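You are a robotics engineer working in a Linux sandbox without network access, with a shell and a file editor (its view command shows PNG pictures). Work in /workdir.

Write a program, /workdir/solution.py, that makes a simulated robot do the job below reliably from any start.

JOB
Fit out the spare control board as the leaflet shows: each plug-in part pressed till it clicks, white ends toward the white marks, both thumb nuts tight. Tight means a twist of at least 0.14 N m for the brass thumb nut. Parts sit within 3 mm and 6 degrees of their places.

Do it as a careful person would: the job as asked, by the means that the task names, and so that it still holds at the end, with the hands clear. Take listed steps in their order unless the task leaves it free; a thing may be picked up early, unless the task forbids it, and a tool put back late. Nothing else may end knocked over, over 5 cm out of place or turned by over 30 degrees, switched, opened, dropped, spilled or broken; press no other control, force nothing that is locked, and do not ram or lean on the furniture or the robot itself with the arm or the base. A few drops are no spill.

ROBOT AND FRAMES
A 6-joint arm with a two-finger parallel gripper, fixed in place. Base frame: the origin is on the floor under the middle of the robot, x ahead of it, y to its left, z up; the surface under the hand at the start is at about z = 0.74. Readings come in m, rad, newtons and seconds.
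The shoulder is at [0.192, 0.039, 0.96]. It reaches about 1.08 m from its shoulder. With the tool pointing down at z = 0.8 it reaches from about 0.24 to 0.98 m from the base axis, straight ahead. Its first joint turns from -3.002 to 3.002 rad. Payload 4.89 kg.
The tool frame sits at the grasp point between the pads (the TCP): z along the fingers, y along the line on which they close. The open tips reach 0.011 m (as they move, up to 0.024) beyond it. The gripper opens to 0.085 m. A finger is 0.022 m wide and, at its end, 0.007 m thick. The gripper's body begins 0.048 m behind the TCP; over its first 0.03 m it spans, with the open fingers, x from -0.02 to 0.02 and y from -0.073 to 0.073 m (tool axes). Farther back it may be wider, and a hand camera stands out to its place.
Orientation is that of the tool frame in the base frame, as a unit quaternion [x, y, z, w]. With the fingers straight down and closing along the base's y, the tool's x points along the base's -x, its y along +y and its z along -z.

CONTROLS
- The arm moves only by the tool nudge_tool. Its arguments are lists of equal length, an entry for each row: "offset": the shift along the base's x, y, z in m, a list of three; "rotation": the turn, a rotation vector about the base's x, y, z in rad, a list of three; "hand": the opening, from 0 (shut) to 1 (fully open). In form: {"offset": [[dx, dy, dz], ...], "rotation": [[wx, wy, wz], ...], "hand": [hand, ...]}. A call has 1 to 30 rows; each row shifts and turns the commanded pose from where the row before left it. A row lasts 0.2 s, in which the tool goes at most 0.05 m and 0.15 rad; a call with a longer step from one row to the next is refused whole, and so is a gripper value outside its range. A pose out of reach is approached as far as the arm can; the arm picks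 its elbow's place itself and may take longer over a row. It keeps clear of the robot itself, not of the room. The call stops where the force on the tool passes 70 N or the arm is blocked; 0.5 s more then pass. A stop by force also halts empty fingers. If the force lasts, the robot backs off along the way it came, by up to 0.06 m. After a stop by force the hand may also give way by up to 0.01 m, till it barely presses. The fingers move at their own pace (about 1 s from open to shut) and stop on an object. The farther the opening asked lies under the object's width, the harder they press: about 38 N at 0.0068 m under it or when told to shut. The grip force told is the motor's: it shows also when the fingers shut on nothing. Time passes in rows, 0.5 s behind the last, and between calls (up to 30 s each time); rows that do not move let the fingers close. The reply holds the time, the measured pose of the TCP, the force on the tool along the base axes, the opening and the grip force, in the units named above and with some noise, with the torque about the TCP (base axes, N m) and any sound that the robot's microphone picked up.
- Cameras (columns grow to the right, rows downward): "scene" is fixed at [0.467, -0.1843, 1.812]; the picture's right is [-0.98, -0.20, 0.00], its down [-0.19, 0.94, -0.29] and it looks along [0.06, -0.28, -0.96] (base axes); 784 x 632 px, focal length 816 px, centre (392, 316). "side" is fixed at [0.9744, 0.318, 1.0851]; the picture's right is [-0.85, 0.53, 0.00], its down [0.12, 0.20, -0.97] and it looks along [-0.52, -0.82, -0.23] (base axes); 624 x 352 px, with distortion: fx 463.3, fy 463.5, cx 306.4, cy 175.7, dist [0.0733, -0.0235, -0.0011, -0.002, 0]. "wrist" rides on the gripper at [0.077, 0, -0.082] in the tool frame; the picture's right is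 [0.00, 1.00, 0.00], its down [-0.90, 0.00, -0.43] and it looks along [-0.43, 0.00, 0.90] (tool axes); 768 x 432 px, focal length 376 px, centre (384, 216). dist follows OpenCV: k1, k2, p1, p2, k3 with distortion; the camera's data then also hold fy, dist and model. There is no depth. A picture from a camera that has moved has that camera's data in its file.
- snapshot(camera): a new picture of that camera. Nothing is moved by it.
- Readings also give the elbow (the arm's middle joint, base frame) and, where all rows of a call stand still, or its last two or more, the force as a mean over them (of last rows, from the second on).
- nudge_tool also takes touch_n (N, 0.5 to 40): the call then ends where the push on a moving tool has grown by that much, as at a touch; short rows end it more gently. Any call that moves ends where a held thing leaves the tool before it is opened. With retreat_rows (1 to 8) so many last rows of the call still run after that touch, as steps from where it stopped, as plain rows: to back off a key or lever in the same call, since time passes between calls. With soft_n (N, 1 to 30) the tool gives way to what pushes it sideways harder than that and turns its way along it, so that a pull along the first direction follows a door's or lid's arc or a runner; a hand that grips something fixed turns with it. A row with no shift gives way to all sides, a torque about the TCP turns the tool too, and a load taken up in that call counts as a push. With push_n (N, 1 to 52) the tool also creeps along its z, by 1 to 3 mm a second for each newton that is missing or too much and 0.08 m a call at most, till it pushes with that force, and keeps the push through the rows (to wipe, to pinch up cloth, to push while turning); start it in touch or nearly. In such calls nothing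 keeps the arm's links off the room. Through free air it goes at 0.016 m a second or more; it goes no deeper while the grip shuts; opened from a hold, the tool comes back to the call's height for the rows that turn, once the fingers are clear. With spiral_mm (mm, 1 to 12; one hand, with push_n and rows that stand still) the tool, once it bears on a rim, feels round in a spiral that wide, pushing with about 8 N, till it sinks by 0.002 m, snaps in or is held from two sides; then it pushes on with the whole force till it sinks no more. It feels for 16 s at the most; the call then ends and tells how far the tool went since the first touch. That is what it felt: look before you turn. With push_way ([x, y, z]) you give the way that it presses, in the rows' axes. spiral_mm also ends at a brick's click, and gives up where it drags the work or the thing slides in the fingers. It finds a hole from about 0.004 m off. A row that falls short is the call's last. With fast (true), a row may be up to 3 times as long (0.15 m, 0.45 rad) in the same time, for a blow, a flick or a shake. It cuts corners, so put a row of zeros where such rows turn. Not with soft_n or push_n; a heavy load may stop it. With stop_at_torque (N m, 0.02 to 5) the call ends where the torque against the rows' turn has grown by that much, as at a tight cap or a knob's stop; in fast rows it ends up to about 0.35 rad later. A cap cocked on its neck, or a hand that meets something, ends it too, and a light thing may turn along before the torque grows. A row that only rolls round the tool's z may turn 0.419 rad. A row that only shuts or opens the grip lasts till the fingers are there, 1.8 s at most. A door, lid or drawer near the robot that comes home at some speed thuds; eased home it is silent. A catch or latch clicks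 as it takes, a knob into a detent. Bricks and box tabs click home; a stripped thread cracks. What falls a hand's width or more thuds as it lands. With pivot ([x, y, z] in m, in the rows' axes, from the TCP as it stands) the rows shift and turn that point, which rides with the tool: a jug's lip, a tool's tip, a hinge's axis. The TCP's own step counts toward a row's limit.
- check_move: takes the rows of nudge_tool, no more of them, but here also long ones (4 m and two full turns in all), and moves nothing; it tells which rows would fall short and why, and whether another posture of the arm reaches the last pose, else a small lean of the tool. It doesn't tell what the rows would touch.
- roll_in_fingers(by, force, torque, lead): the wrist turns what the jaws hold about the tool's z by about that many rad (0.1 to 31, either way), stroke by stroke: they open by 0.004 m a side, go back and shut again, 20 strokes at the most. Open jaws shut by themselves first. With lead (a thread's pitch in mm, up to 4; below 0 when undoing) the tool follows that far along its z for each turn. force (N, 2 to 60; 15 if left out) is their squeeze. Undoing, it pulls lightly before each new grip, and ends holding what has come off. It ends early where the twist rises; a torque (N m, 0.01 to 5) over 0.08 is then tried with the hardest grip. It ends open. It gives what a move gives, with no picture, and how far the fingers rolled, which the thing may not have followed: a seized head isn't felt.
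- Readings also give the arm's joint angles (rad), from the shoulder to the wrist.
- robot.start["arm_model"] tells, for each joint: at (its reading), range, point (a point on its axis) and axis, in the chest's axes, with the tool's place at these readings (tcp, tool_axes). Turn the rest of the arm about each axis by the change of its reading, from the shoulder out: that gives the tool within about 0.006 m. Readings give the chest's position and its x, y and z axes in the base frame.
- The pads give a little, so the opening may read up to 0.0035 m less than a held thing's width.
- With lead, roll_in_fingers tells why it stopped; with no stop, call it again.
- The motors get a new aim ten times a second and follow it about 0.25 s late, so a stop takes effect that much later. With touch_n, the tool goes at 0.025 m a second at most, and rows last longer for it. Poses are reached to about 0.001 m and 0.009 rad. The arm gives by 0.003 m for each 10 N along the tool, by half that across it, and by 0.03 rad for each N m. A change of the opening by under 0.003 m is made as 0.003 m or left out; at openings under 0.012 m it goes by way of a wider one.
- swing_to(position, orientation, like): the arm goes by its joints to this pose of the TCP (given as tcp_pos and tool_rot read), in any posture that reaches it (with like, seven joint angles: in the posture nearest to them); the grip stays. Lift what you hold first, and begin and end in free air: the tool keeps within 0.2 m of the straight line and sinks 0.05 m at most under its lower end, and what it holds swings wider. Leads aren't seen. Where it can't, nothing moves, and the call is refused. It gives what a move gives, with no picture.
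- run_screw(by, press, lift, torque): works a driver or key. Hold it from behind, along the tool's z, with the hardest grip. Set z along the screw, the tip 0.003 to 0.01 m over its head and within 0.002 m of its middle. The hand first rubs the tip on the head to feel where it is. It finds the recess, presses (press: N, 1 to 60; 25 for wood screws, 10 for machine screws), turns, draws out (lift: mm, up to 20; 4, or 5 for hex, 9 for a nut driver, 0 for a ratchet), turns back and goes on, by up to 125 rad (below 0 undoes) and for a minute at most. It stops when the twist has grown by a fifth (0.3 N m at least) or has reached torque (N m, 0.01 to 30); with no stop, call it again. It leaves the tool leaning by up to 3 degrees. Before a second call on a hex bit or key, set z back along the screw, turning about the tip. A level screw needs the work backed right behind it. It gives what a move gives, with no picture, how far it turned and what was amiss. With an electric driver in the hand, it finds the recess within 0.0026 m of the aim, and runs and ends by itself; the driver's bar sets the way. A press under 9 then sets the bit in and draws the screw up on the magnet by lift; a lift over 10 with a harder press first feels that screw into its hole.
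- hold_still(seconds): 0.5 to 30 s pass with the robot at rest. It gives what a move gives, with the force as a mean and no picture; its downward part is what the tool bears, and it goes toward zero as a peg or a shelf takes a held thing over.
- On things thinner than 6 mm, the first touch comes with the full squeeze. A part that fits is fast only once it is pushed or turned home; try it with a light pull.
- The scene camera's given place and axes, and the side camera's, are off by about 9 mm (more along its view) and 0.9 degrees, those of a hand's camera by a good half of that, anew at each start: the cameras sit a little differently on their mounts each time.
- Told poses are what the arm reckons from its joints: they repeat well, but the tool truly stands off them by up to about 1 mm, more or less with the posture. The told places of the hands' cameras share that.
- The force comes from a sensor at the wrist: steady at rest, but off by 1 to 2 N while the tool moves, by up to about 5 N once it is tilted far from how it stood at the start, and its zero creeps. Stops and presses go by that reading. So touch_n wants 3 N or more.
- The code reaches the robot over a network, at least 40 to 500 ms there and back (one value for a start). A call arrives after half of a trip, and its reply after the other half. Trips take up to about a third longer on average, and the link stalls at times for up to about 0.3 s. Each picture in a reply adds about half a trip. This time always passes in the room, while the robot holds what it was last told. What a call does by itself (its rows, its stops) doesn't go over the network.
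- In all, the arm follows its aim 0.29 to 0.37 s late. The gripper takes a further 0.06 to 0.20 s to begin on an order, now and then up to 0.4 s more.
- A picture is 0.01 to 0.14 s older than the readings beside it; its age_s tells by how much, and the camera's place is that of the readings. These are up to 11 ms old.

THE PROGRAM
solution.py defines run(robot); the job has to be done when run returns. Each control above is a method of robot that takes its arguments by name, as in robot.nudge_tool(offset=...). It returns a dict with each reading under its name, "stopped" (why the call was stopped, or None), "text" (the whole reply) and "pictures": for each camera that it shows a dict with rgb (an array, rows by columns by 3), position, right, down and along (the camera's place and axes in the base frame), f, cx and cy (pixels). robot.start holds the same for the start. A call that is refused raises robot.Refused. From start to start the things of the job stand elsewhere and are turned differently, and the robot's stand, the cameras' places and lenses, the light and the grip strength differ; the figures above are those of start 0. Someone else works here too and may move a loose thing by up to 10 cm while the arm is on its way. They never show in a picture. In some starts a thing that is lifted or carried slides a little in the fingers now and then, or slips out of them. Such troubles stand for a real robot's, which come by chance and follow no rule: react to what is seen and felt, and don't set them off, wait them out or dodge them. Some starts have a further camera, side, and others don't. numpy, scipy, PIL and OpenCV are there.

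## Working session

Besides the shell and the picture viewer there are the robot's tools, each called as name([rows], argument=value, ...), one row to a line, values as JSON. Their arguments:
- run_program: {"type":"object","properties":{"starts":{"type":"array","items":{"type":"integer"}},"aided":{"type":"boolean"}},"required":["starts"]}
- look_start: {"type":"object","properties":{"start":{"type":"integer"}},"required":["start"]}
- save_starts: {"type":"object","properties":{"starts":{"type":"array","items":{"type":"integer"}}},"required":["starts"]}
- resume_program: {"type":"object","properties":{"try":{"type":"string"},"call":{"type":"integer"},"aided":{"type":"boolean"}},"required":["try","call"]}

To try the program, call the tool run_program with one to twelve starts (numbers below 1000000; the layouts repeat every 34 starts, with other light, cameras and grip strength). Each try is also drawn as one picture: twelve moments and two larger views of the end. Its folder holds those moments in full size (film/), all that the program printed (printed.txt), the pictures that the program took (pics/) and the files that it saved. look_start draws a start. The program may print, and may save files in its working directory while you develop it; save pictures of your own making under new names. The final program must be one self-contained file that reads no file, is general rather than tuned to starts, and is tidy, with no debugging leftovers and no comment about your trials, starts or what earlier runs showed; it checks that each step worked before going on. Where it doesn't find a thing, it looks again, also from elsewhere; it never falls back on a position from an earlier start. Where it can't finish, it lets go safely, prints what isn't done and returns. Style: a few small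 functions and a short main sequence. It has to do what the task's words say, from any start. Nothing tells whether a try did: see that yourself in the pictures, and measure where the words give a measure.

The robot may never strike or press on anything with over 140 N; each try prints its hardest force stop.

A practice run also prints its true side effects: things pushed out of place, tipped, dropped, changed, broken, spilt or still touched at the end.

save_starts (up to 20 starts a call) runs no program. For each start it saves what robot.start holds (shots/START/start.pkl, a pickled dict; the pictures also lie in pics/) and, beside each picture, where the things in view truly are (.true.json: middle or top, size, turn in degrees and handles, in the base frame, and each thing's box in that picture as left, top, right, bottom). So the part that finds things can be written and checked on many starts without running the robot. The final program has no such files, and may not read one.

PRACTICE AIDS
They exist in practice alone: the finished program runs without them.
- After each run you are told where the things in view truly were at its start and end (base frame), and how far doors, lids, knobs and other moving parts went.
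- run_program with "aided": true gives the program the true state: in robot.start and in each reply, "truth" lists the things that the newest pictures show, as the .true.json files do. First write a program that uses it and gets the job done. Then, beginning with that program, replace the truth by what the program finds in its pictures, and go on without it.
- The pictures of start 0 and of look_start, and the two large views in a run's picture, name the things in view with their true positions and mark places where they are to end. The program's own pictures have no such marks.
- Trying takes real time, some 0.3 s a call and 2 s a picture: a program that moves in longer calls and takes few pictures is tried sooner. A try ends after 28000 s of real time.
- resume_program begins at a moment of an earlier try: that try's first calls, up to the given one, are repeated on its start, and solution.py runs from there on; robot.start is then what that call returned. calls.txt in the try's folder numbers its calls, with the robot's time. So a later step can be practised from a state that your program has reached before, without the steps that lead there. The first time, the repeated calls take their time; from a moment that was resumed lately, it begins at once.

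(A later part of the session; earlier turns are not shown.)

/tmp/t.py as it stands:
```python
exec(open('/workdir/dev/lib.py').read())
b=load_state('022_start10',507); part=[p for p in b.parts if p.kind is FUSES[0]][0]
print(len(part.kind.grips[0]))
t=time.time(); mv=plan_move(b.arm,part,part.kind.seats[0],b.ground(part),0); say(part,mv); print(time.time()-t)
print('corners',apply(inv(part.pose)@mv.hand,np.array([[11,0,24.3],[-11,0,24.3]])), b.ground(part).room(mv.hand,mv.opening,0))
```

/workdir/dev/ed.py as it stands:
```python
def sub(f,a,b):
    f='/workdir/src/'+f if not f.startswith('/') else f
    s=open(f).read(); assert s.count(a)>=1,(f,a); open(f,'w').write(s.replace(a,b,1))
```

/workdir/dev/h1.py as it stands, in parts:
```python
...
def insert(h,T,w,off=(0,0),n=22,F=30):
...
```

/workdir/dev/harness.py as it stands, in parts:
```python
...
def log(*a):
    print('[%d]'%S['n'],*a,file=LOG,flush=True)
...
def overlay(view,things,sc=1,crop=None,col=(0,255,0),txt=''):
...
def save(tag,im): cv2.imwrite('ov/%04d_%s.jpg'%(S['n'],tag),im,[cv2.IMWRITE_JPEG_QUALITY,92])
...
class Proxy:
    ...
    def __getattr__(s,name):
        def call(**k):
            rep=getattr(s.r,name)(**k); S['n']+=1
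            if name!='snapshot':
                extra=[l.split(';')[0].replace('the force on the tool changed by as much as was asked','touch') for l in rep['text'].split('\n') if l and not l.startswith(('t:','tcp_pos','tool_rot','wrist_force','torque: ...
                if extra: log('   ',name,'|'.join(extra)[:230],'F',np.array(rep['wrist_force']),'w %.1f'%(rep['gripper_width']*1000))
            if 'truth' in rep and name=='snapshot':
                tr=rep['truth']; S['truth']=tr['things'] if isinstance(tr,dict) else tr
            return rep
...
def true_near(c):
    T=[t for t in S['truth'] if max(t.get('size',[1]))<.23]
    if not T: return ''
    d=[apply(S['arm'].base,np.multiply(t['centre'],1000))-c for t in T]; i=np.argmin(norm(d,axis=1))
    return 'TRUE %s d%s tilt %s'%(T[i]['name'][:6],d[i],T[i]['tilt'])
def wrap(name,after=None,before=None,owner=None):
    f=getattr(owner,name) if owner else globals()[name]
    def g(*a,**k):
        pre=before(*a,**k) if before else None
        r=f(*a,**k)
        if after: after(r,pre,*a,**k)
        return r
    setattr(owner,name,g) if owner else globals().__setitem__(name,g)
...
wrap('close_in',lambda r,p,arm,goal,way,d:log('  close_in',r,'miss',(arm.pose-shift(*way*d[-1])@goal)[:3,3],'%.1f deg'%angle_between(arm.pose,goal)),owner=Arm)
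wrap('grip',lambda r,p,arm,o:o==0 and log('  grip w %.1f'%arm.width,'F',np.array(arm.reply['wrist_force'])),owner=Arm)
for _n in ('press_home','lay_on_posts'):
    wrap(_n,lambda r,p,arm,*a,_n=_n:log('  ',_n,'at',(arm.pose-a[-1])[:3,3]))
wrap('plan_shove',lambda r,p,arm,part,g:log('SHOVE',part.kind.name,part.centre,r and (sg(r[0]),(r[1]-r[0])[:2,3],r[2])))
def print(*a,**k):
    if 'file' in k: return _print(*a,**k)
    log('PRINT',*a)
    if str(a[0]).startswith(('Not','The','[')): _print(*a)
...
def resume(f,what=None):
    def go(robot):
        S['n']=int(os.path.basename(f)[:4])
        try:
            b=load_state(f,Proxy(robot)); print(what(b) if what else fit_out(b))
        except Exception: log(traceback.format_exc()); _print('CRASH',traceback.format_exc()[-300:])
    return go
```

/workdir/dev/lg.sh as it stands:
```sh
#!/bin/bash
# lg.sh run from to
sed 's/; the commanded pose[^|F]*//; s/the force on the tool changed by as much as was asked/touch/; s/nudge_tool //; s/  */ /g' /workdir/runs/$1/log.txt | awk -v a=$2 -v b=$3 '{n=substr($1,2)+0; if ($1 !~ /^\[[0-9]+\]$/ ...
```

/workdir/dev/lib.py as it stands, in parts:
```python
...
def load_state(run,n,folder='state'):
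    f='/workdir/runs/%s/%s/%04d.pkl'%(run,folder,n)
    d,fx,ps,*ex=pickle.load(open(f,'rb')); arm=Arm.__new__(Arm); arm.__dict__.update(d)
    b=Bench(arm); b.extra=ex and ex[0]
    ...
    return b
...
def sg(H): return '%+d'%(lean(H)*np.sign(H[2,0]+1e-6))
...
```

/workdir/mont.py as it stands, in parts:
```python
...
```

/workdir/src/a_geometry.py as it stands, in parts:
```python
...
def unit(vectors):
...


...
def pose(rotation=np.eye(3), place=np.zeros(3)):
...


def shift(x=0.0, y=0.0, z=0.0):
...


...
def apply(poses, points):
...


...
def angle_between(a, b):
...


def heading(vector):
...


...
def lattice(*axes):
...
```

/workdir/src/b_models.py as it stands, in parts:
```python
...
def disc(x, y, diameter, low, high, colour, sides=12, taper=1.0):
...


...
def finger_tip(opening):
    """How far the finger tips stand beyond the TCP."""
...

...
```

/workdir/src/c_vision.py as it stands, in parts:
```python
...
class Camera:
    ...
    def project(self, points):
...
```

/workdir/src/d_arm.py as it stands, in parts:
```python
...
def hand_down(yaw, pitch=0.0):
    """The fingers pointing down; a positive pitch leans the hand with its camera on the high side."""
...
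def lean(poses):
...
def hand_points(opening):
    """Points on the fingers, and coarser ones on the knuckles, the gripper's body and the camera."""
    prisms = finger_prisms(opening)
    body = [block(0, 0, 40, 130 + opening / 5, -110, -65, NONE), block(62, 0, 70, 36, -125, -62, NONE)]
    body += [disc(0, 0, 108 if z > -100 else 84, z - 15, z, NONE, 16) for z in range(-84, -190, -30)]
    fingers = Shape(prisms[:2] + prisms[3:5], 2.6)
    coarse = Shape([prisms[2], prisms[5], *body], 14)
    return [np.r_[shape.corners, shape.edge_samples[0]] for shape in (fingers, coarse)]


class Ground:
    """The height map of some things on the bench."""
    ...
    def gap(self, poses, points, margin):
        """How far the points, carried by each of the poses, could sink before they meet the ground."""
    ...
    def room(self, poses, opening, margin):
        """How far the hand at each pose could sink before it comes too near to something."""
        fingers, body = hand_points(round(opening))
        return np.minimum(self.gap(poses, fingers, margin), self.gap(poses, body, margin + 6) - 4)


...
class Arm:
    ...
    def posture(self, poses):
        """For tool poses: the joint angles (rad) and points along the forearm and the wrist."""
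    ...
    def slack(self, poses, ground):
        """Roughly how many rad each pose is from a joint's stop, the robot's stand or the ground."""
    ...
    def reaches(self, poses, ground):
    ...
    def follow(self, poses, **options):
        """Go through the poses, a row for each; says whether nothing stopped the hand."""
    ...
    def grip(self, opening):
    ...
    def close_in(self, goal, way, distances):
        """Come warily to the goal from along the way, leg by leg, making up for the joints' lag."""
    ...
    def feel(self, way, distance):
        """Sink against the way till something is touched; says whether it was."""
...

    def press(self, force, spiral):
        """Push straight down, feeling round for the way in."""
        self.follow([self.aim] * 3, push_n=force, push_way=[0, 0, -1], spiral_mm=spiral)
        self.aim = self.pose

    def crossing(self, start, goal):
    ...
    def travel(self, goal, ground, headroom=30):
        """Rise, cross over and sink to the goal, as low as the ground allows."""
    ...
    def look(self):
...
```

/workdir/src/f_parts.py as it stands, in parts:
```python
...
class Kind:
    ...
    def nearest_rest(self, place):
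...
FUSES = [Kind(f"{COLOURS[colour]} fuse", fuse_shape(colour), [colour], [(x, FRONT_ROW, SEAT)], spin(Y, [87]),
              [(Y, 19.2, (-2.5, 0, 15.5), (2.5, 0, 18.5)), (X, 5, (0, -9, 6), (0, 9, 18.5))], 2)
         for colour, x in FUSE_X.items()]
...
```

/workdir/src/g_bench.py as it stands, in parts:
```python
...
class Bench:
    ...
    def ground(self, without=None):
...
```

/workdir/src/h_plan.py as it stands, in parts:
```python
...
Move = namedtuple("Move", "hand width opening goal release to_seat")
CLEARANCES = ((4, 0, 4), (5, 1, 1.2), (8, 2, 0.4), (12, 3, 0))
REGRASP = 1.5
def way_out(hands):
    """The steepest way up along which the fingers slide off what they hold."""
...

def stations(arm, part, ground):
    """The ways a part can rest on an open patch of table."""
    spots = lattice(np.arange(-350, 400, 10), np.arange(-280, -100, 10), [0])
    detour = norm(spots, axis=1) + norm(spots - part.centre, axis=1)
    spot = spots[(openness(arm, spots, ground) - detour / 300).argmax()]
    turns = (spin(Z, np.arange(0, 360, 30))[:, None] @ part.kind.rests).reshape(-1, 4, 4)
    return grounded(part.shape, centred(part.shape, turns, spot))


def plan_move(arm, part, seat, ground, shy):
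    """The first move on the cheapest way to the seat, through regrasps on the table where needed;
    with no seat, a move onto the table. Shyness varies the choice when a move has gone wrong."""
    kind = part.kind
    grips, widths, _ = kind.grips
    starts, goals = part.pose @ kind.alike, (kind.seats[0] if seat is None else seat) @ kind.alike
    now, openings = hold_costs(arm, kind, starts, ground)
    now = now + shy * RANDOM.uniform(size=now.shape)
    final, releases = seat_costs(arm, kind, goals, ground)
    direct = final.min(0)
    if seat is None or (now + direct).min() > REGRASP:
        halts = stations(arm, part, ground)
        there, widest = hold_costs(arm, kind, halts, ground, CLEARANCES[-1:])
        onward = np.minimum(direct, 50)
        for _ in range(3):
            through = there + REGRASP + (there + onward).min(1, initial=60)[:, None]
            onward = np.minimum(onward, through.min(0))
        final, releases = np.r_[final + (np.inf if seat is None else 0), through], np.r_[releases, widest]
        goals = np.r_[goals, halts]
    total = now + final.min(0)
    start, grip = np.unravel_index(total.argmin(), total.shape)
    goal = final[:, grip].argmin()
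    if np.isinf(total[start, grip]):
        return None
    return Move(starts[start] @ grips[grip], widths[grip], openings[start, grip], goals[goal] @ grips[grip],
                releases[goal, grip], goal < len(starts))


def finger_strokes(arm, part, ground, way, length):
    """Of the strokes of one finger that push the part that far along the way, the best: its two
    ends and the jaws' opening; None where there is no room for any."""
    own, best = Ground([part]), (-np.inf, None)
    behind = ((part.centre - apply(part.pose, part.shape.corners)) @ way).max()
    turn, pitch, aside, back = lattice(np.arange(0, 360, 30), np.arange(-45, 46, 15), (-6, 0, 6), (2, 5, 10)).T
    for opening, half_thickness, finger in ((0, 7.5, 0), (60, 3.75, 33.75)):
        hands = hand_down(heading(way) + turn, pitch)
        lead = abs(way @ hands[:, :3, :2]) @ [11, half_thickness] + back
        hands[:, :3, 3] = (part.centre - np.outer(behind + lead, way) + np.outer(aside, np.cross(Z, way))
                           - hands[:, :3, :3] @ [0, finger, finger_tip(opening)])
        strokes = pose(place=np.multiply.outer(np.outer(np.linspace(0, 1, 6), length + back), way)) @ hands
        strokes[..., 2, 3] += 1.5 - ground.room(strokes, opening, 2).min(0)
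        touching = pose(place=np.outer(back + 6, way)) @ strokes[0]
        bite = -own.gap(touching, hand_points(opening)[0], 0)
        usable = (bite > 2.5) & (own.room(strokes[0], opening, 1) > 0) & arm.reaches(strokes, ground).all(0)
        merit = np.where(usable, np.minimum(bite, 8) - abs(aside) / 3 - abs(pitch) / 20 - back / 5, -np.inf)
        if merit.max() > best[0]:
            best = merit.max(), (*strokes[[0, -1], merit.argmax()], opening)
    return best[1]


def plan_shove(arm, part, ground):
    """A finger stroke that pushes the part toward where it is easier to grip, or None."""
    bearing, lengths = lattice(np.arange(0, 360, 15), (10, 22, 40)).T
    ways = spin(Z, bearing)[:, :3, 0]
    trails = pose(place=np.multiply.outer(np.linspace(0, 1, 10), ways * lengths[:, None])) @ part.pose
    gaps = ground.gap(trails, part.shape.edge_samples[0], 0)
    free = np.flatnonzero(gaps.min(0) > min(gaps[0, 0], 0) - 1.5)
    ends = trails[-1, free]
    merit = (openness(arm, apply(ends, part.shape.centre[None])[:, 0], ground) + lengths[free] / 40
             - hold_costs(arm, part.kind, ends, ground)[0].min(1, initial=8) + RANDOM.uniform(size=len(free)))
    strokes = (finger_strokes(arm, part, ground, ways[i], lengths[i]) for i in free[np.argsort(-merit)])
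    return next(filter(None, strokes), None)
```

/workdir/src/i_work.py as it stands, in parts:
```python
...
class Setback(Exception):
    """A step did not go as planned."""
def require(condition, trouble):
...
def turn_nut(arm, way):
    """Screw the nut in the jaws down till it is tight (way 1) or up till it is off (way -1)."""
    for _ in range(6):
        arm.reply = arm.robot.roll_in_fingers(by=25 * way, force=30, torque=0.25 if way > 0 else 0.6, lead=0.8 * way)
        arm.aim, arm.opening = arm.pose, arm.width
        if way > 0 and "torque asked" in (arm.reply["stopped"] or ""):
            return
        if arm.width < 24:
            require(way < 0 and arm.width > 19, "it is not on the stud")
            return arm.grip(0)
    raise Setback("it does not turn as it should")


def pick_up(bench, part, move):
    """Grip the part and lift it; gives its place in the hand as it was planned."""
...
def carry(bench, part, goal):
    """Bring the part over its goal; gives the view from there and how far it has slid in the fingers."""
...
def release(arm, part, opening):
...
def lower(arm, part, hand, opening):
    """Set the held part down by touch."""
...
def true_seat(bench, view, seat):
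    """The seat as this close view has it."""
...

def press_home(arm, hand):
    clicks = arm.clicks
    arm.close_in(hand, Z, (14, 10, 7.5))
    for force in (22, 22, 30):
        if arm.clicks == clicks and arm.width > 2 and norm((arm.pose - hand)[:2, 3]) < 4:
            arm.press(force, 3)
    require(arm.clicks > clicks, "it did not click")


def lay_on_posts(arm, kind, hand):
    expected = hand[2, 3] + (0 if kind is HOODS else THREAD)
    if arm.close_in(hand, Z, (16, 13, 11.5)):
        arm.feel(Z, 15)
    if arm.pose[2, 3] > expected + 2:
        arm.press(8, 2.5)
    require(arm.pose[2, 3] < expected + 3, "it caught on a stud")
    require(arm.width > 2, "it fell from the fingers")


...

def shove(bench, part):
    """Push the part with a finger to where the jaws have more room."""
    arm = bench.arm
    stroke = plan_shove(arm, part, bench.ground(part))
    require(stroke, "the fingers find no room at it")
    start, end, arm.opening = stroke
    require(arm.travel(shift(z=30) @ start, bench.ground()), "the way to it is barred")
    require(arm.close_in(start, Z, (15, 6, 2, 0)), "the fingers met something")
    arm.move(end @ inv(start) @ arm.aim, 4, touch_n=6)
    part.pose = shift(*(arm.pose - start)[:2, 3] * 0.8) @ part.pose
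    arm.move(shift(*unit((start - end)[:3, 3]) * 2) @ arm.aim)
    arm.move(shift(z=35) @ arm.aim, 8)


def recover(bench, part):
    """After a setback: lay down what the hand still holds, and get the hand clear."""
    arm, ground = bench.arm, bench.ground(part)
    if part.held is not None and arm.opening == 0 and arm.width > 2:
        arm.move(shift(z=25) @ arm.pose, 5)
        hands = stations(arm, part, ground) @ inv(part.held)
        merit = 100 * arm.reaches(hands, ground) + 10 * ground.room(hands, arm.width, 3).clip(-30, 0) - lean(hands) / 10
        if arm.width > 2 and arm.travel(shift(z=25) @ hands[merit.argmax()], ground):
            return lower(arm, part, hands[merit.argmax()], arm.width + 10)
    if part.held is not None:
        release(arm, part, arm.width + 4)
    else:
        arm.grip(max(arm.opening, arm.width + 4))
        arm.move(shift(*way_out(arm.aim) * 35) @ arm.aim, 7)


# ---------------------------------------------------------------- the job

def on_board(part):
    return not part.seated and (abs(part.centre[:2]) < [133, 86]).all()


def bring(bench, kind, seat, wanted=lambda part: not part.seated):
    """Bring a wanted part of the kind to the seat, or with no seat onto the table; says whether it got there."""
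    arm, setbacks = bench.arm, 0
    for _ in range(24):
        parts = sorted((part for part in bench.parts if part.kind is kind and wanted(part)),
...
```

```bash
cd /workdir && dev/lg.sh 023_start10 0 1000
```

```text
[507] lean 45 slack 0.82 yaw 20
[511] stopped in row 9: touch F [0. 0.2 2.3] w 31.3
[511] corner z -0.7 lean 45.1
[514] F [ 5.3 -0.5 -3.7] T [-16.7 29.4 -73.9] nearest point of line [ 3.4 10.8 3.5] dir [ 8.2 -0.7 -5.7]
[515] lean 60 slack 0.48 yaw 0
[519] stopped in row 9: touch F [0.4 0.9 3.3] w 31.3
[519] corner z -0.8 lean 60.0
[522] F [ 6. -0.1 -3. ] T [ 18.3 120.1 11.6] nearest point of line [ 7.9 -2.8 16.1] dir [ 9. -0.2 -4.4]
[523] lean 66 slack 0.10 yaw 10
[527] stopped in row 9: touch F [0.7 0.8 2.7] w 31.3
[527] corner z -0.8 lean 66.0
[530] F [ 5.7 0. -2.4] T [ 8.2 160. 42.9] nearest point of line [10. -6.9 23.8] dir [ 9.2 0. -3.9]
[531] lean 70 slack 0.01 yaw 10
[535] stopped in row 14: touch F [1. 0.5 2.8] w 31.3
[535] corner z 1.4 lean 69.5
[538] F [4. 0.1 0.1] T [ 51.5 -338.2 24.4] nearest point of line [ 2.1 -5.8 -84.8] dir [10. 0.2 0.2]
[539] lean 74 slack -0.06 yaw 310
[543] stopped in row 13: touch F [2.9 2. 2.8] w 31.3
[543] corner z 11.0 lean 74.4
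[546] F [ 5.3 -0.8 1.3] T [ -58.8 -382.8 14.8] nearest point of line [ 16.6 -5.2 -68.1] dir [ 9.6 -1.4 2.4]
[547] lean 78 slack -0.10 yaw 310
[551] stopped in row 14: touch F [2.3 1.4 3.7] w 31.3
[551] corner z 17.6 lean 77.7
[554] F [ 5.6 -0.4 1.6] T [ -90.7 -392.8 52.7] nearest point of line [ 18. -13. -65.6] dir [ 9.6 -0.6 2.8]
[555] lean 82 slack -0.15 yaw 310
[555] PRINT None
```

```bash
cd /workdir && cat > /tmp/e2.py <<'EOF'
import sys; sys.path.insert(0,'/workdir/dev')
from ed import sub
sub('f_parts.py','(Y, 19.2, (-2.5, 0, 15.5), (2.5, 0, 18.5))','(Y, 19.2, (-2.5, 0, 14.6), (2.5, 0, 18.5))')
sub('d_arm.py','''disc(0, 0, 108 if z > -100 else 84, z - 15, z, NONE, 16) for z in range(-84, -190, -30)]''','''disc(0, 0, 107 if z > -120 else 90, z - 15, z, NONE, 16) for z in range(-82, -190, -30)]''')
sub('d_arm.py','self.gap(poses, body, margin + 6) - 4)','self.gap(poses, body, margin + 6) - 2.5)')
EOF
python3 /tmp/e2.py; python3 /tmp/t.py
cat > solution.py <<'EOF'
import sys; sys.path.insert(0,'/workdir/dev')
import harness as H
from harness import *
def exp(b):
    arm=b.arm
    part=[p for p in b.parts if p.kind is FUSES[0]][0]
    move=H.plan_move(arm,part,part.kind.seats[0],b.ground(part),0)
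    goal=move.goal@pick_up(b,part,move)
    view,slid=carry(b,part,goal)
    hand=true_seat(b,view,goal)@inv(part.held)
    arm.close_in(hand,Z,(14,10,8))
    for dx,dy in [(-3,0),(3,0),(-2,0),(2,0),(0,-2),(0,2),(-1.3,0),(1.3,0),(0,-1),(0,1),(-.6,0),(.6,0),(0,0)]:
        h=shift(dx,dy,0)@hand
        arm.move(arm.aim@inv(arm.pose)@shift(z=8)@h,3); up=arm.aim
        t=arm.feel(Z,9); a=(arm.pose-hand)[:3,3]
        arm.follow([arm.aim]*10,push_n=6,push_way=[0,0,-1]); arm.aim=arm.pose
        c=(arm.pose-hand)[:3,3]; F=np.array(arm.reply['wrist_force'])
        v=arm.look()
        log('PROBE',dx,dy,t,'touch',a,'6N',c,'F',F,true_near(apply(goal,part.shape.centre)))
        if arm.clicks>c0: break
        arm.move(up,3)
    save('end',overlay(v,[],3,(apply(goal,part.shape.centre),120)))
def go(b):
    global c0; c0=b.arm.clicks; exp(b)
run=resume('/workdir/runs/022_start10/state/0507.pkl',go)
EOF
```

```text
25124
PLAN red fuse [  10. -200.    2.] tilt 87 pick +67 w19+12 -> -20 +12 SEAT [ 56. -34.] tip [-8.54  0.   10.78]
0.9064376354217529
corners [[-18.9    0.     7.07]
 [  1.78   0.    14.59]] 0.5862884521484375
```

resume_program(try="022_start10", call=507, aided=true)

```text
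start 10: the program ran to its end; ended at 1473 s after 78 calls; force stops 0; side effects: control fuse red is still touched; picture: runs/024_start10/film.png
truly, at the start (base frame, m): vented hood middle [0.738, -0.575, 0.767], turned -3.0 degrees; stepper driver middle [0.858, 0.005, 0.748], turned -30.0 degrees; stepper driver middle [0.611, -0.116, 0.748], turned 141.0 degrees; stepper driver middle [0.865, 0.106, 0.748], turned -109.0 degrees; stepper driver middle [0.499, -0.177, 0.748], turned 35.0 degrees; processor module middle [0.791, -0.12, 0.756], turned -169.0 degrees; orange relay middle [0.54, -0.052, 0.748], turned 139.0 degrees; orange relay middle [0.488, -0.285, 0.748], turned 145.0 degrees; red fuse middle [0.577, -0.279, 0.742], turned -145.0 degrees; blue fuse middle [0.462, -0.396, 0.742], turned 17.0 degrees; yellow fuse middle [0.839, -0.194, 0.742], turned 24.0 degrees; brass thumb nut middle [0.807, -0.245, 0.747], turned 20.0 degrees; brass thumb nut middle [0.708, -0.167, 0.759], turned -20.0 degrees; module holder middle [0.702, -0.02, 0.747], turned -90.0 degrees
truly, at the end (base frame, m): vented hood middle [0.738, -0.575, 0.767], turned -3.0 degrees; stepper driver middle [0.749, -0.279, 0.768], turned -89.0 degrees; stepper driver middle [0.749, -0.241, 0.768], turned -90.0 degrees; stepper driver middle [0.749, -0.317, 0.768], turned -89.0 degrees; stepper driver middle [0.749, -0.203, 0.768], turned -89.0 degrees; processor module middle [0.673, -0.18, 0.764], turned -90.0 degrees; orange relay middle [0.673, -0.237, 0.769], turned 90.0 degrees; orange relay middle [0.673, -0.278, 0.769], turned -90.0 degrees; red fuse middle [0.674, -0.314, 0.773], turned 90.0 degrees; blue fuse middle [0.462, -0.396, 0.742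], turned 17.0 degrees; yellow fuse middle [0.839, -0.194, 0.742], turned 24.0 degrees; brass thumb nut middle [0.807, -0.245, 0.747], turned 20.0 degrees; brass thumb nut middle [0.537, -0.475, 0.747], turned -117.0 degrees; fuse and hood holder middle [0.74, -0.546, 0.756], turned -93.0 degrees; module holder middle [0.702, -0.02, 0.747], turned -90.0 degrees; control board leaflet middle [0.979, -0.271, 0.873], turned -90.0 degrees
```

```bash
cd /workdir && dev/lg.sh 024_start10 0 1000 | grep -v "stopped in row"; ls runs/024_start10/ov
```

```text
[507] PLAN red fuse [ 10. -200. 2.] tilt 87 pick +67 w19+12 -> -20 +12 SEAT [ 56. -34.] tip [-8.5 0. 10.8]
[509] track 0.8 shift [-0.4 0.5 0.4] TRUE red fu d[ 0.3 -0. -0.4] tilt 87
[512] close_in True miss [ 0.7 -0.4 0.1] 0.5 deg
[514] grip w 19.2 F [0.6 0.7 6.8]
[517] track 0.3 shift [-0.2 -0. -0.2] TRUE red fu d[-0.8 0.5 0.5] tilt 0
[517] seat shift [0. 0.2 0. ]
[520] close_in True miss [ 0.3 -0.6 0.3] 0.3 deg
[524] PROBE -3 0 True touch [-3.1 0.6 5.6] 6N [-3.1 0.7 5.5] F [-2.2 1.2 5.9] TRUE red fu d[-4. 0.9 6.1] tilt 0
[529] PROBE 3 0 True touch [ 2.9 -0.1 5.5] 6N [2.8 0. 5.4] F [-2.4 1.5 5.8] TRUE red fu d[ 3. -0.1 6.1] tilt 4
[534] PROBE -2 0 True touch [-1.3 0.5 5.8] 6N [-1.1 0.8 4.6] F [-0.2 -2.1 5.3] TRUE red fu d[-1. 0.9 5.1] tilt 4
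[539] PROBE 2 0 True touch [2.1 0.3 5.6] 6N [2.1 0.2 5.5] F [-2.7 2.1 7.5] TRUE red fu d[2. 0.9 6.1] tilt 4
[544] PROBE 0 -2 True touch [-0.6 -2.4 5.4] 6N [-0.5 -2.7 5.4] F [-1.1 0.5 4. ] TRUE red fu d[-0. -2.1 6.1] tilt 4
[549] PROBE 0 2 True touch [0.6 2.5 5.3] 6N [0.5 2.5 5.2] F [-2.1 1.5 6.2] TRUE red fu d[0. 2.9 6.1] tilt 4
[554] PROBE -1.3 0 True touch [-1. 0.1 5.2] 6N [-1.2 0.3 4.4] F [ 0.2 -0.1 5.9] TRUE red fu d[-1. -0.1 5.1] tilt 5
[559] PROBE 1.3 0 True touch [1.5 0. 5.5] 6N [1.4 0.1 5.4] F [-1.6 1.4 5.9] TRUE red fu d[2. 0.9 6.1] tilt 5
[564] PROBE 0 -1 True touch [-0.2 -1.4 5.5] 6N [-0.4 -1. 4.5] F [-1.5 1.5 5.7] TRUE red fu d[-1. -1.1 5.1] tilt 2
[569] PROBE 0 1 True touch [-0.1 1.4 5. ] 6N [-0.2 1.5 4.9] F [-1.9 0.9 5.9] TRUE red fu d[-1. 1.9 6.1] tilt 2
[574] PROBE -0.6 0 True touch [0.1 0. 5.3] 6N [0.2 0.3 4.5] F [-1.5 1.8 6. ] TRUE red fu d[-0. -0.1 5.1] tilt 1
[579] PROBE 0.6 0 True touch [ 0.6 -0.6 5.4] 6N [ 0.3 -0.1 4.4] F [-1.3 1.6 5.9] TRUE red fu d[-0. -0.1 5.1] tilt 0
[584] PROBE 0 0 True touch [ 0.2 -0.3 5.3] 6N [0.2 0. 4.5] F [-0.8 1.2 5.8] TRUE red fu d[-0. 0.9 5.1] tilt 1
[585] PRINT None
0509_track.jpg
0517_track.jpg
0585_end.jpg
```

```bash
cd /workdir && dev/lg.sh 022_start8 548 590; dev/lg.sh 022_start8 735 800; sed -n '566,570p' runs/022_start8/calls.txt | cut -c1-300
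```

```text
[548] track 0.3 shift [-0.1 0.1 0.2] TRUE red fu d[ 0.7 -0.3 -0.9] tilt 2
[548] PLAN blue fuse [ 24. -171. 2.] tilt 86 pick +46 w19+12 -> -40 +5 SEAT [ 83. -34.] tip [6.9 0. 6.5]
[550] track 0.5 shift [-0.1 -0.5 0.2] TRUE blue f d[ 1.3 -0. -0.9] tilt 87
[553] close_in True miss [-0.6 0.2 0. ] 0.4 deg
[554] stopped in row 8: touch F [-2.7 1.8 0.9] w 31.2
[556] grip w 19.1 F [-3.1 1.4 -0.2]
[559] track 0.3 shift [-0.1 0. 0.3] TRUE blue f d[ 0.6 -0.3 0.3] tilt 1
[559] seat shift [-0.3 0.1 0. ]
[562] close_in True miss [-0.3 -0.2 -0.2] 0.5 deg
[563] the tool went since the first touch: [-0.0007, -0.0006, -0.005] F [0.7 2.1 8.7] w 18.5
[564] the tool went since the first touch: [-0.0018, 0.0007, -0.0006]|stopped in row 3: it sank and bears again, or is held from two sides F [-0.6 1.5 0.7] w 18.5
[565] the tool went since the first touch: [0.0015, -0.0022, -0.0017]|stopped in row 3: it sank and bears again, or is held from two sides F [-1.3 2.7 0.3] w 18.5
[565] PRINT blue fuse: it did not click
[568] the wrist leant on something, up to 20 N|stops so far: 1|stopped in row 29: the arm was blocked (hand on something outside) F [-2.5 1.3 -3.7] w 18.5
[569] the wrist leant on something, up to 5 N|stops so far: 1 F [-2.6 1.3 -4. ] w 18.5
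[570] the wrist leant on something, up to 5 N|heard: thud|stops so far: 1 F [-2.8 1.4 -4. ] w 22.4
[571] the wrist leant on something, up to 5 N|stops so far: 1 F [-2.6 1.4 -3.5] w 22.4
[572] stops so far: 1 F [-1.8 0.6 -1.7] w 22.4
[573] stops so far: 1 F [-1.1 0.3 0.9] w 22.4
[574] inspect NO blue fuse [ 39.9 -195.4 8. ]
[575] stops so far: 1 F [-1.2 1.5 0.3] w 22.4
[577] stops so far: 1 F [-1.2 0.2 0.2] w 22.4
[579] stops so far: 1 F [-1.1 0.4 0.6] w 22.4
[581] stops so far: 1 F [-1. 1.2 0.5] w 22.4
[582] survey 4 0
[583] stops so far: 1 F [-1.5 0.8 0.6] w 22.4
[585] stops so far: 1 F [-0.2 0.9 0.1] w 22.4
[587] stops so far: 1 F [-0.4 0.8 1. ] w 22.4
[588] fit blue fuse at [ 44.3 -250.8 2.2] tilt 87 merit 3.80 off 6 TRUE blue f d[ 0.8 -0.4 -0.8] tilt 87
[588] PLAN blue fuse [ 44. -251. 2.] tilt 87 pick +47 w19+12 -> -40 +5 SEAT [ 83. -34.] tip [-6.9 -0. 6.5]
[589] stops so far: 1 F [ 1.8 0.8 -0.5] w 31.2
[590] stops so far: 1 F [ 1.6 0.4 -0.8] w 31.2
[735] track 0.7 shift [ 0.6 0. -0.3] TRUE brass d[ 0.4 -0.5 -0.3] tilt 0
[736] stops so far: 1 F [-1.3 0.2 0. ] w 32.8
[737] stops so far: 1 F [0.3 0.3 1. ] w 32.8
[738] stops so far: 1 F [-0.8 0.3 0.8] w 32.8
[739] stops so far: 1 F [-1. 0.3 0.9] w 32.8
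[739] close_in True miss [-0.7 -0.7 -0.3] 0.3 deg
[740] stops so far: 1 F [-0.8 0.2 1. ] w 21.6
[740] grip w 21.6 F [-0.8 0.2 1. ]
[741] stops so far: 1 F [-1. 0.7 -0.3] w 21.6
[742] stops so far: 1 F [-0.5 0. 0. ] w 21.6
[743] track 0.9 shift [-0.8 0. -0.4] TRUE brass d[ 1.2 -0.9 -0.6] tilt 0
[743] seat shift [0.6 0. 0. ]
[744] stops so far: 1 F [-0.6 -0.3 0. ] w 21.6
[745] stops so far: 1 F [-0.3 0.4 0.4] w 21.6
[746] stops so far: 1 F [-0.4 0.6 0. ] w 21.6
[746] close_in True miss [0.1 0.7 0.4] 0.3 deg
[747] stops so far: 1|stopped in row 7: touch F [-1.8 0.7 0.4] w 21.6
[748] the tool went since the first touch: [-0.0002, -0.0002, -0.0005]|stops so far: 1|stopped in row 3: it sank and bears again, or is held from two sides F [-0.2 1.1 1.1] w 21.1
[748] lay_on_posts at [-0.7 -0.2 3.7]
[749] roll_in_fingers stops so far: 1|fingers rolled: 16.755|strokes: 6 F [-0.8 0.7 0. ] w 32.3
[750] roll_in_fingers stops so far: 1|fingers rolled: 15.708|strokes: 6 F [-1.2 1.1 0.2] w 32.3
[751] roll_in_fingers stops so far: 1|fingers rolled: 8.325|strokes: 7 F [-0.6 0.7 -0.1] w 32.3
[752] roll_in_fingers stops so far: 1|fingers rolled: 16.424|strokes: 7 F [-0.7 -0.1 0. ] w 32.8
[753] roll_in_fingers stops so far: 1|fingers rolled: 12.409|strokes: 7 F [-0.4 0. 0.3] w 33.7
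[754] roll_in_fingers stops so far: 1|fingers rolled: 12.584|strokes: 7 F [-0.4 1.4 0.4] w 32.3
[754] PRINT thumb nut: it does not turn as it should
[755] stops so far: 1 F [-0.8 1.7 0.1] w 32.3
[756] stops so far: 1 F [-0.6 1.5 0.3] w 36.3
[757] stops so far: 1 F [-1.2 0.6 -0.4] w 36.3
[758] stops so far: 1 F [ 0.2 1. -0.1] w 36.3
[760] stops so far: 1 F [ 0.2 1.2 -0.9] w 36.3
[762] stops so far: 1 F [-0.5 0.8 0.3] w 36.3
[763] fit thumb nut at [95.1 41.8 62.8] tilt 0 merit 4.49 off 5 TRUE brass d[ 0.7 -0.5 -0.1] tilt 0
[763] PLAN thumb nut [95. 42. 63.] tilt 0 pick +0 w22+12 -> +0 +12 SEAT [95. 42.] tip [ 0. -0. 3.]
[764] stops so far: 1 F [-0.6 1.3 0.2] w 33.7
[765] track 0.4 shift [-0.4 0.1 -0.2] TRUE brass d[ 1.1 -0.5 0. ] tilt 0
[766] stops so far: 1 F [-0.7 0.5 0.3] w 33.7
[767] stops so far: 1 F [-0.6 1. 1. ] w 33.7
[768] stops so far: 1 F [-0.2 1.2 1.1] w 33.7
[769] stops so far: 1 F [0.1 1.1 0.6] w 33.7
[769] close_in True miss [-0.5 -0.1 0.3] 0.1 deg
[770] stops so far: 1 F [-0.4 -0.2 2. ] w 21.6
[770] grip w 21.6 F [-0.4 -0.2 2. ]
[771] roll_in_fingers stops so far: 1|fingers rolled: -11.572|strokes: 6 F [-0.9 1.2 0.1] w 32.3
[772] roll_in_fingers stops so far: 1|fingers rolled: -5.637|strokes: 5|stopped: it turns too hard, or the strokes slip, at about 0.27 N m F [ 0.3 1.4 -0.4] w 32.8
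[773] roll_in_fingers stops so far: 1|fingers rolled: -11.345|strokes: 7 F [-0.8 1.2 0.2] w 32.3
[774] roll_in_fingers stops so far: 1|fingers rolled: -15.708|strokes: 6 F [-0.9 0.6 -0.6] w 32.3
[775] roll_in_fingers stops so far: 1|fingers rolled: -12.566|strokes: 5 F [-0.6 1.3 0.4] w 32.3
[776] roll_in_fingers stops so far: 1|fingers rolled: -6.283|strokes: 3|stopped: it has come off its thread and is still held F [-0.9 1.8 -1. ] w 21.1
[777] stops so far: 1 F [-0.8 1.8 -0.9] w 21.1
[777] grip w 21.1 F [-0.8 1.8 -0.9]
[778] stops so far: 1 F [ 0.3 1.4 -0.8] w 21.1
[779] stops so far: 1 F [-0.5 0.8 0.2] w 21.1
[780] track 2.5 shift [ 2.3 0. -1.1] TRUE brass d[-2. 0.3 -3.2] tilt 1
[780] PRINT thumb nut: it has slid in the fingers
[781] stops so far: 1 F [ 0.1 1. -0.9] w 21.1
[782] stops so far: 1 F [-0.3 1.3 -0.3] w 21.1
[783] stops so far: 1 F [ 0.2 0.5 -0.5] w 21.1
[784] stops so far: 1 F [-0.6 1.4 -0.3] w 21.1
[784] close_in True miss [ 0.1 0. -0. ] 0.3 deg
[785] stops so far: 1|stopped in row 5: touch F [-0.8 1.3 0.4] w 21.1
[786] stops so far: 1 F [-0.8 1.1 0.2] w 21.1
[787] stops so far: 1 F [-0.4 1.3 0.3] w 31.7
[788] stops so far: 1 F [-0.8 1.4 -0.6] w 31.7
[789] stops so far: 1 F [1.4 0.7 0.7] w 31.7
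[791] stops so far: 1 F [-0.1 0.7 -1.9] w 31.7
[793] stops so far: 1 F [-0.3 1.5 -0.2] w 31.7
[794] fit thumb nut at [ 39.5 -202.3 6.8] tilt 0 merit 5.09 off 1 TRUE brass d[ 0.9 -0.1 -0.3] tilt 0
[794] PLAN thumb nut [ 40. -202. 7.] tilt 0 pick +0 w22+12 -> +0 +12 SEAT [95. 42.] tip [-0. -0. 4.5]
[795] stops so far: 1 F [ 0.1 0.7 -0.3] w 34.3
[796] track 0.4 shift [ 0.2 -0.2 -0.2] TRUE brass d[ 0.7 0.2 -0.2] tilt 0
[797] stops so far: 1 F [-0.1 1.4 0.8] w 34.3
[798] stops so far: 1 F [ 0. 1.2 -0.2] w 34.3
[799] stops so far: 1 F [-0.7 1.2 -0.3] w 34.3
[800] stops so far: 1 F [-0.6 0.9 0.3] w 34.3
[800] close_in True miss [-0.2 -0.6 -0.9] 0.5 deg
566 1329.0 s nudge_tool
567 1336.0 s nudge_tool
568 1342.5 s nudge_tool
569 1343.5 s nudge_tool
570 1345.0 s nudge_tool
```

```bash
cd /workdir && cat > /tmp/t.py <<'EOF'
exec(open('/workdir/dev/lib.py').read())
b=load_state('022_start24',764,'fits'); ims=[cv2.imdecode(v['jpg'],1)[...,::-1] for v in b.extra['views']]
out=[]
for im,v in zip(ims,b.extra['views']):
    c=Camera(v['pose'],v['focal'],v['middle'],[768,432]); out.append(cv2.resize(cv2.getRectSubPix(np.ascontiguousarray(im),(200,200),tuple(map(float,c.project(b.extra['spot'])))),None,fx=2,fy=2))
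cv2.imwrite('/tmp/a.png',np.hstack(out))
print([(t.pose[:2,3],heading(t.pose[:3,0])) for t in b.fixtures]); print(b.extra['pose'])
EOF
python3 /tmp/t.py
```

```text
[(array([0., 0.]), np.float64(0.0)), (array([ -1.37, 180.25]), np.float64(1.2992405546616828)), (array([-235.5 ,  -25.77]), np.float64(-1.0886460674405485)), (array([225.46, -95.42]), np.float64(1.2822609644655414)), (array([0., 0.]), np.float64(0.0))]
[[ -0.05  -0.09  -0.99 159.73]
 [  0.    -1.     0.09  26.23]
 [ -1.     0.     0.05   2.49]
 [  0.     0.     0.     1.  ]]
```

View /tmp/a.png

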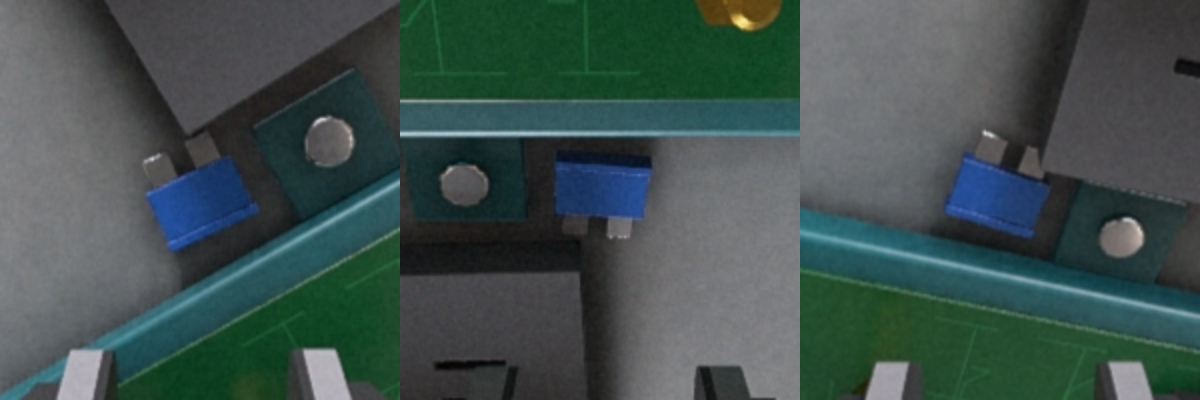

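```bash
cd /workdir && ls runs/022_start8/pics | sed -n 1,400p | awk -F_ '{print $1}' | uniq | tr '\n' ' ' | cut -c1-100; cat > /tmp/t.py <<'EOF'
exec(open('/workdir/dev/lib.py').read())
b=load_state('022_start8',548); arm=b.arm; part=[p for p in b.parts if p.kind is FUSES[1]][0]; g=b.ground(part)
print('base',arm.base[:3,3],heading(arm.base[:3,0]),'shoulder',apply(arm.base,arm.shoulder))
grips=part.kind.grips[0]
# grip like the logged one
tips=apply(grips,(Z*finger_tip(19.2))[None])[:,0]
i=np.argmin(norm(tips-[6.9,0,6.5],axis=1)+abs(lean(grips)-40)); 
cands=[j for j in range(len(grips)) if norm(tips[j]-tips[i])<.01 and abs(lean(grips[j])-40)<1]
for j in cands:
  held=inv(grips[j]); hands=stations(arm,part,g)@inv(held)
  merit=100*arm.reaches(hands,g)+10*g.room(hands,18.5,3).clip(-30,0)-lean(hands)/10
  h=hands[merit.argmax()]; print(sg(h),h[:3,3],h[:3,2],'slack',arm.slack(h[None],g),merit.max()); print(arm.posture(h)[1], np.degrees(arm.posture(h)[0]))
  for al in part.kind.alike:
    s=shift(z=25)@part.kind.seats[0]@al@grips[j]; print(' start',sg(s),s[:3,2],arm.slack(s[None],g))
EOF
python3 /tmp/t.py; grep -n "towel" runs/022_start8/log.txt | head -3; grep cloths runs/022_start8/log.txt; ls runs/022_start8/film
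```

```text
000 001 003 006 009 013 016 019 022 024 027 029 032 034 037 039 042 044 047 049 052 054 057 059 062 
base [ 236.93 -707.12 -741.43] 44.781276324946354 shoulder [ 280.65 -666.07  218.66]
+126 [  36.72 -200.    -19.58] [-0.8  0.   0.6] slack [-2.54] -312.7
[[ 229.98 -200.   -165.22]
 [ 247.7  -104.47 -141.71]
 [ 379.53 -128.87 -141.91]] [ 34.73  88.42  73.6   -4.43  38.17 -72.88]
 start +39 [-0.64  0.   -0.77] [0.44]
 start +39 [ 0.64 -0.   -0.77] [0.23]
-127 [  36.72 -200.    -19.58] [-0.8  0.   0.6] slack [-2.54] -312.7
[[ 229.98 -200.   -165.22]
 [ 247.7  -104.47 -141.71]
 [ 379.53 -128.87 -141.91]] [ 34.73  88.42  73.6   -4.43  38.17 107.12]
 start -40 [-0.64  0.   -0.77] [0.44]
 start -40 [ 0.64 -0.   -0.77] [0.23]
[48] cloths [(array([396.,  26.,   0.]), array([556., 192.,  80.]))]
00_0s.png
01_54s.png
02_120s.png
03_261s.png
04_422s.png
05_667s.png
06_917s.png
07_1139s.png
08_1410s.png
09_1974s.png
10_2516s.png
11_3040s.png
```

```bash
cd /workdir && cat > /tmp/e3.py <<'EOF'
import sys; sys.path.insert(0,'/workdir/dev')
from ed import sub
sub('d_arm.py','''    def press(self, force, spiral):
        """Push straight down, feeling round for the way in."""
        self.follow([self.aim] * 3, push_n=force, push_way=[0, 0, -1], spiral_mm=spiral)
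        self.aim = self.pose
''','''    def press(self, force, **options):
        """Push straight down with that force; says how far the hand has sunk."""
        before = self.pose[2, 3]
        self.follow([self.aim] * 10, push_n=force, push_way=[0, 0, -1], **options)
        self.aim = self.pose
        return before - self.pose[2, 3]
''')
s=open('/workdir/src/i_work.py').read()
a=s.index('def press_home'); b=s.index('def lay_on_posts')
s=s[:a]+'''def find_slot(arm, hand):
    """Dab a fuse round its socket till it gives; dragged over the rim, it would turn in the fingers."""
    for aside in sorted(lattice(np.arange(-2.8, 3, 1.4), [-1.5, 0, 1.5]), key=norm):
        arm.move(arm.aim @ inv(arm.pose) @ shift(*aside, 8) @ hand, 3)
        if arm.feel(Z, 9) and arm.press(7) > 0.55:
            return
        arm.move(shift(z=3) @ arm.aim)
    raise Setback("it does not find its socket")


def press_home(arm, kind, hand):
    clicks, options = arm.clicks, {}
    arm.close_in(hand, Z, (14, 10, 8))
    if kind in FUSES:
        find_slot(arm, hand)
    else:
        options["spiral_mm"] = 3
    for force in (12, 17, 22, 30) if kind in FUSES else (22, 22, 30):
        if arm.clicks == clicks and arm.width > 2 and norm((arm.pose - hand)[:2, 3]) < 4.5:
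            arm.press(force, **options)
    require(arm.clicks > clicks, "it did not click")


'''+s[b:]
s=s.replace('arm.press(8, 2.5)','arm.press(8, spiral_mm=2.5)').replace('press_home(arm, hand)\n    if part.kind is NUTS','press_home(arm, part.kind, hand)\n    if part.kind is NUTS')
s=s.replace('''    for _ in range(6):
        arm.reply = arm.robot.roll_in_fingers(by=25 * way, force=30, torque=0.25 if way > 0 else 0.6, lead=0.8 * way)
''','''    for torque in (0.23, 0.23, 0.23, 0.21, 0.19, 0.17) if way > 0 else [0.6] * 9:
        arm.reply = arm.robot.roll_in_fingers(by=25 * way, force=30, torque=torque, lead=0.8 * way)
''')
a=s.index('def shove'); b=s.index('# ---------------------------------------------------------------- the job')
s=s[:a]+'''def shove(bench, part):
    """Push or drag the part with a finger to where the jaws have more room."""
    arm = bench.arm
    stroke = plan_shove(arm, part, bench.ground(part))
    require(stroke, "the fingers find no room at it")
    arm.opening, sweep = stroke.opening, (stroke.end - stroke.start)[:3, 3]
    require(arm.travel(shift(z=30) @ stroke.start, bench.ground()), "the way to it is barred")
    require(arm.close_in(stroke.start, Z, (15, 6, 3) if stroke.on_top else (15, 6, 2, 0)), "the fingers met something")
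    if stroke.on_top:
        require(arm.feel(Z, 6), "it does not lie where it did")
        arm.move(shift(z=-2) @ arm.aim)
    arm.move(shift(*sweep) @ arm.aim, 4, touch_n=10 if stroke.on_top else 6)
    part.pose = shift(*(arm.pose - stroke.start)[:2, 3] * 0.8) @ part.pose
    arm.move(shift(*4 * Z if stroke.on_top else unit(sweep) * -2) @ arm.aim)
    arm.move(shift(z=35) @ arm.aim, 8)


def lay_down(bench, part):
    """Bring the held part to an open patch of table, so that it rests there if the hold allows it."""
    arm, ground = bench.arm, bench.ground(part)
    places = stations(arm, part, ground, np.r_[(part.kind.rests[:, None] @ part.kind.alike).reshape(-1, 4, 4),
                                               [arm.pose @ part.held]])
    hands = places @ inv(part.held)
    usable = arm.reaches(hands, ground) & (ground.room(hands, arm.width, 3) > -8)
    resting = [angle_between(place, part.kind.nearest_rest(place)) < 5 for place in places]
    hand = hands[(1000 * usable + 100 * np.array(resting) - lean(hands)).argmax()]
    if usable.any() and arm.travel(shift(z=25) @ hand, ground):
        lower(arm, part, hand, arm.width + 10)


def recover(bench, part):
    """After a setback: lay down what the hand still holds, and get the hand clear."""
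    arm = bench.arm
    if part.held is None:
        arm.grip(max(arm.opening, arm.width + 4))
        arm.move(shift(*way_out(arm.aim) * 35) @ arm.aim, 7)
    elif arm.opening == 0 and arm.width > 2:
        arm.move(shift(z=25) @ arm.pose, 5)
        if arm.width > 2:
            lay_down(bench, part)
    if part.held is not None:
        release(arm, part, arm.width + 4)


'''+s[b:]
open('/workdir/src/i_work.py','w').write(s)

s=open('/workdir/src/h_plan.py').read()
s=s.replace('''CLEARANCES =''','''Stroke = namedtuple("Stroke", "start end opening on_top")
CLEARANCES =''',1)
s=s.replace('''def stations(arm, part, ground):
    """The ways a part can rest on an open patch of table."""''','''def stations(arm, part, ground, attitudes):
    """The part on an open patch of table, in each of the attitudes and facing each way."""''')
s=s.replace('[:, None] @ part.kind.rests).reshape','[:, None] @ attitudes).reshape').replace('halts = stations(arm, part, ground)','halts = stations(arm, part, ground, kind.rests)')
s=s.replace('''def finger_strokes(arm, part, ground, way, length):
    """Of the strokes of one finger that push the part that far along the way, the best: its two
    ends and the jaws' opening; None where there is no room for any."""''','''def pushing_stroke(arm, part, ground, way, length):
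    """The best stroke of a finger that pushes the part that far along the way, or None."""''')
s=s.replace('''(*strokes[[0, -1], merit.argmax()], opening)
    return best[1]
''','''Stroke(*strokes[[0, -1], merit.argmax()], opening, False)
    return best[1]


def dragging_stroke(arm, part, ground, way, length):
    """The best stroke of the shut fingers that drags the part along by its top, or None."""
    turn, pitch, x, y = lattice(np.arange(0, 360, 15), (0, 20), *[np.arange(-6, 7, 3)] * 2).T
    hands = hand_down(heading(way) + turn, pitch)
    hands[:, :3, 3] = part.centre + np.c_[x, y, 0 * x] - dot(hands[:, :3, :3], np.c_[-11 * (pitch > 0), 0 * x, 0 * x + finger_tip(0)][:, None])
    hands[:, 2, 3] -= Ground([part]).gap(hands, hand_points(0)[0], 0)
    strokes = pose(place=np.outer(np.linspace(0, length, 6), way)[:, None]) @ hands
    room = ground.room(strokes, 0, 2).min(0)
    merit = np.where((room > 1) & arm.reaches(strokes, ground).all(0), np.minimum(room, 4) - np.hypot(x, y) - pitch / 10, -np.inf)
    return Stroke(*strokes[[0, -1], merit.argmax()], 0, True) if np.isfinite(merit.max()) else None
''')
s=s.replace('''    strokes = (finger_strokes(arm, part, ground, ways[i], lengths[i]) for i in free[np.argsort(-merit)])
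''','''    strokes = (stroke(arm, part, ground, ways[i], lengths[i]) for i in free[np.argsort(-merit)]
               for stroke in (pushing_stroke, dragging_stroke))
''')
s=s.replace('"""A finger stroke that pushes the part','"""A finger stroke that brings the part')
open('/workdir/src/h_plan.py','w').write(s)
sub('/workdir/dev/harness.py',"(sg(r[0]),(r[1]-r[0])[:2,3],r[2])","(sg(r[0]),(r[1]-r[0])[:2,3],r[2],r[3])")
sub('/workdir/dev/harness.py',"'mean force',","'mean force','stops so far',")
sub('/workdir/dev/harness.py',"wrap('grip',","wrap('press',lambda r,p,arm,f,**k:k or log('  press',f,'sank %.1f'%r),owner=Arm)\nwrap('grip',")
EOF
python3 /tmp/e3.py; cat > /tmp/t.py <<'EOF'
exec(open('/workdir/dev/lib.py').read())
b=load_state('022_start24',755); arm=b.arm; part=[p for p in b.parts if p.kind is FUSES[1]][0]; g=b.ground(part)
t=time.time(); r=plan_shove(arm,part,g); print(time.time()-t); print(r and (sg(r[0]),apply(r[0],Z*finger_tip(0)),r[0][:3,0],(r[1]-r[0])[:2,3],r[2],r[3]))
EOF
python3 /tmp/t.py
cat > solution.py <<'EOF'
import sys; sys.path.insert(0,'/workdir/dev')
from harness import *
run=resume('/workdir/runs/022_start24/state/0755.pkl')
EOF
```

```text
1.0198509693145752
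('+0', array([150.58,  27.06,   5.81]), array([-0.26, -0.97, -0.  ]), array([10.35, 38.64]), 0, True)
```

resume_program(try="022_start24", call=755, aided=true)

```text
start 24: the program ran to its end; ended at 2375 s after 265 calls; force stops 0; side effects: none; picture: runs/025_start24/film.png
truly, at the start (base frame, m): vented hood middle [0.512, 0.135, 0.767], turned 1.0 degrees; stepper driver middle [0.802, 0.668, 0.748], turned 155.0 degrees; stepper driver middle [0.511, 0.653, 0.761], turned -79.0 degrees; stepper driver middle [0.491, 0.509, 0.748], turned -18.0 degrees; stepper driver middle [0.747, 0.579, 0.748], turned 115.0 degrees; processor module middle [0.602, 0.734, 0.748], turned 65.0 degrees; orange relay middle [0.755, 0.733, 0.748], turned 179.0 degrees; orange relay middle [0.459, 0.424, 0.748], turned 50.0 degrees; red fuse middle [0.745, 0.345, 0.742], turned -132.0 degrees; blue fuse middle [0.634, 0.239, 0.742], turned 85.0 degrees; yellow fuse middle [0.627, 0.052, 0.742], turned 2.0 degrees; brass thumb nut middle [0.601, 0.491, 0.759], turned -131.0 degrees; brass thumb nut middle [0.619, 0.338, 0.759], turned -99.0 degrees
truly, at the end (base frame, m): vented hood middle [0.649, 0.39, 0.789], turned -90.0 degrees; stepper driver middle [0.649, 0.333, 0.768], turned -90.0 degrees; stepper driver middle [0.649, 0.371, 0.768], turned -90.0 degrees; stepper driver middle [0.649, 0.447, 0.768], turned -90.0 degrees; stepper driver middle [0.649, 0.409, 0.768], turned -90.0 degrees; processor module middle [0.573, 0.47, 0.763], turned -90.0 degrees; orange relay middle [0.573, 0.372, 0.769], turned 90.0 degrees; orange relay middle [0.573, 0.412, 0.769], turned 90.0 degrees; red fuse middle [0.573, 0.334, 0.764], turned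 -89.0 degrees; blue fuse middle [0.573, 0.307, 0.764], turned 90.0 degrees; yellow fuse middle [0.573, 0.28, 0.764], turned -90.0 degrees; brass thumb nut middle [0.649, 0.295, 0.803], turned -67.0 degrees; brass thumb nut middle [0.649, 0.485, 0.803], turned 167.0 degrees; fuse and hood holder middle [0.511, 0.163, 0.756], turned -89.0 degrees; control board leaflet middle [0.883, 0.39, 0.873], turned -90.0 degrees; module holder middle [0.581, 0.625, 0.747], turned -91.0 degrees
truly, parts that move: light switch rocker turns from -7 (shut) to 7 (open) degrees: 7 at the start, 7 to 7 on the way, 7 at the end
[]
```

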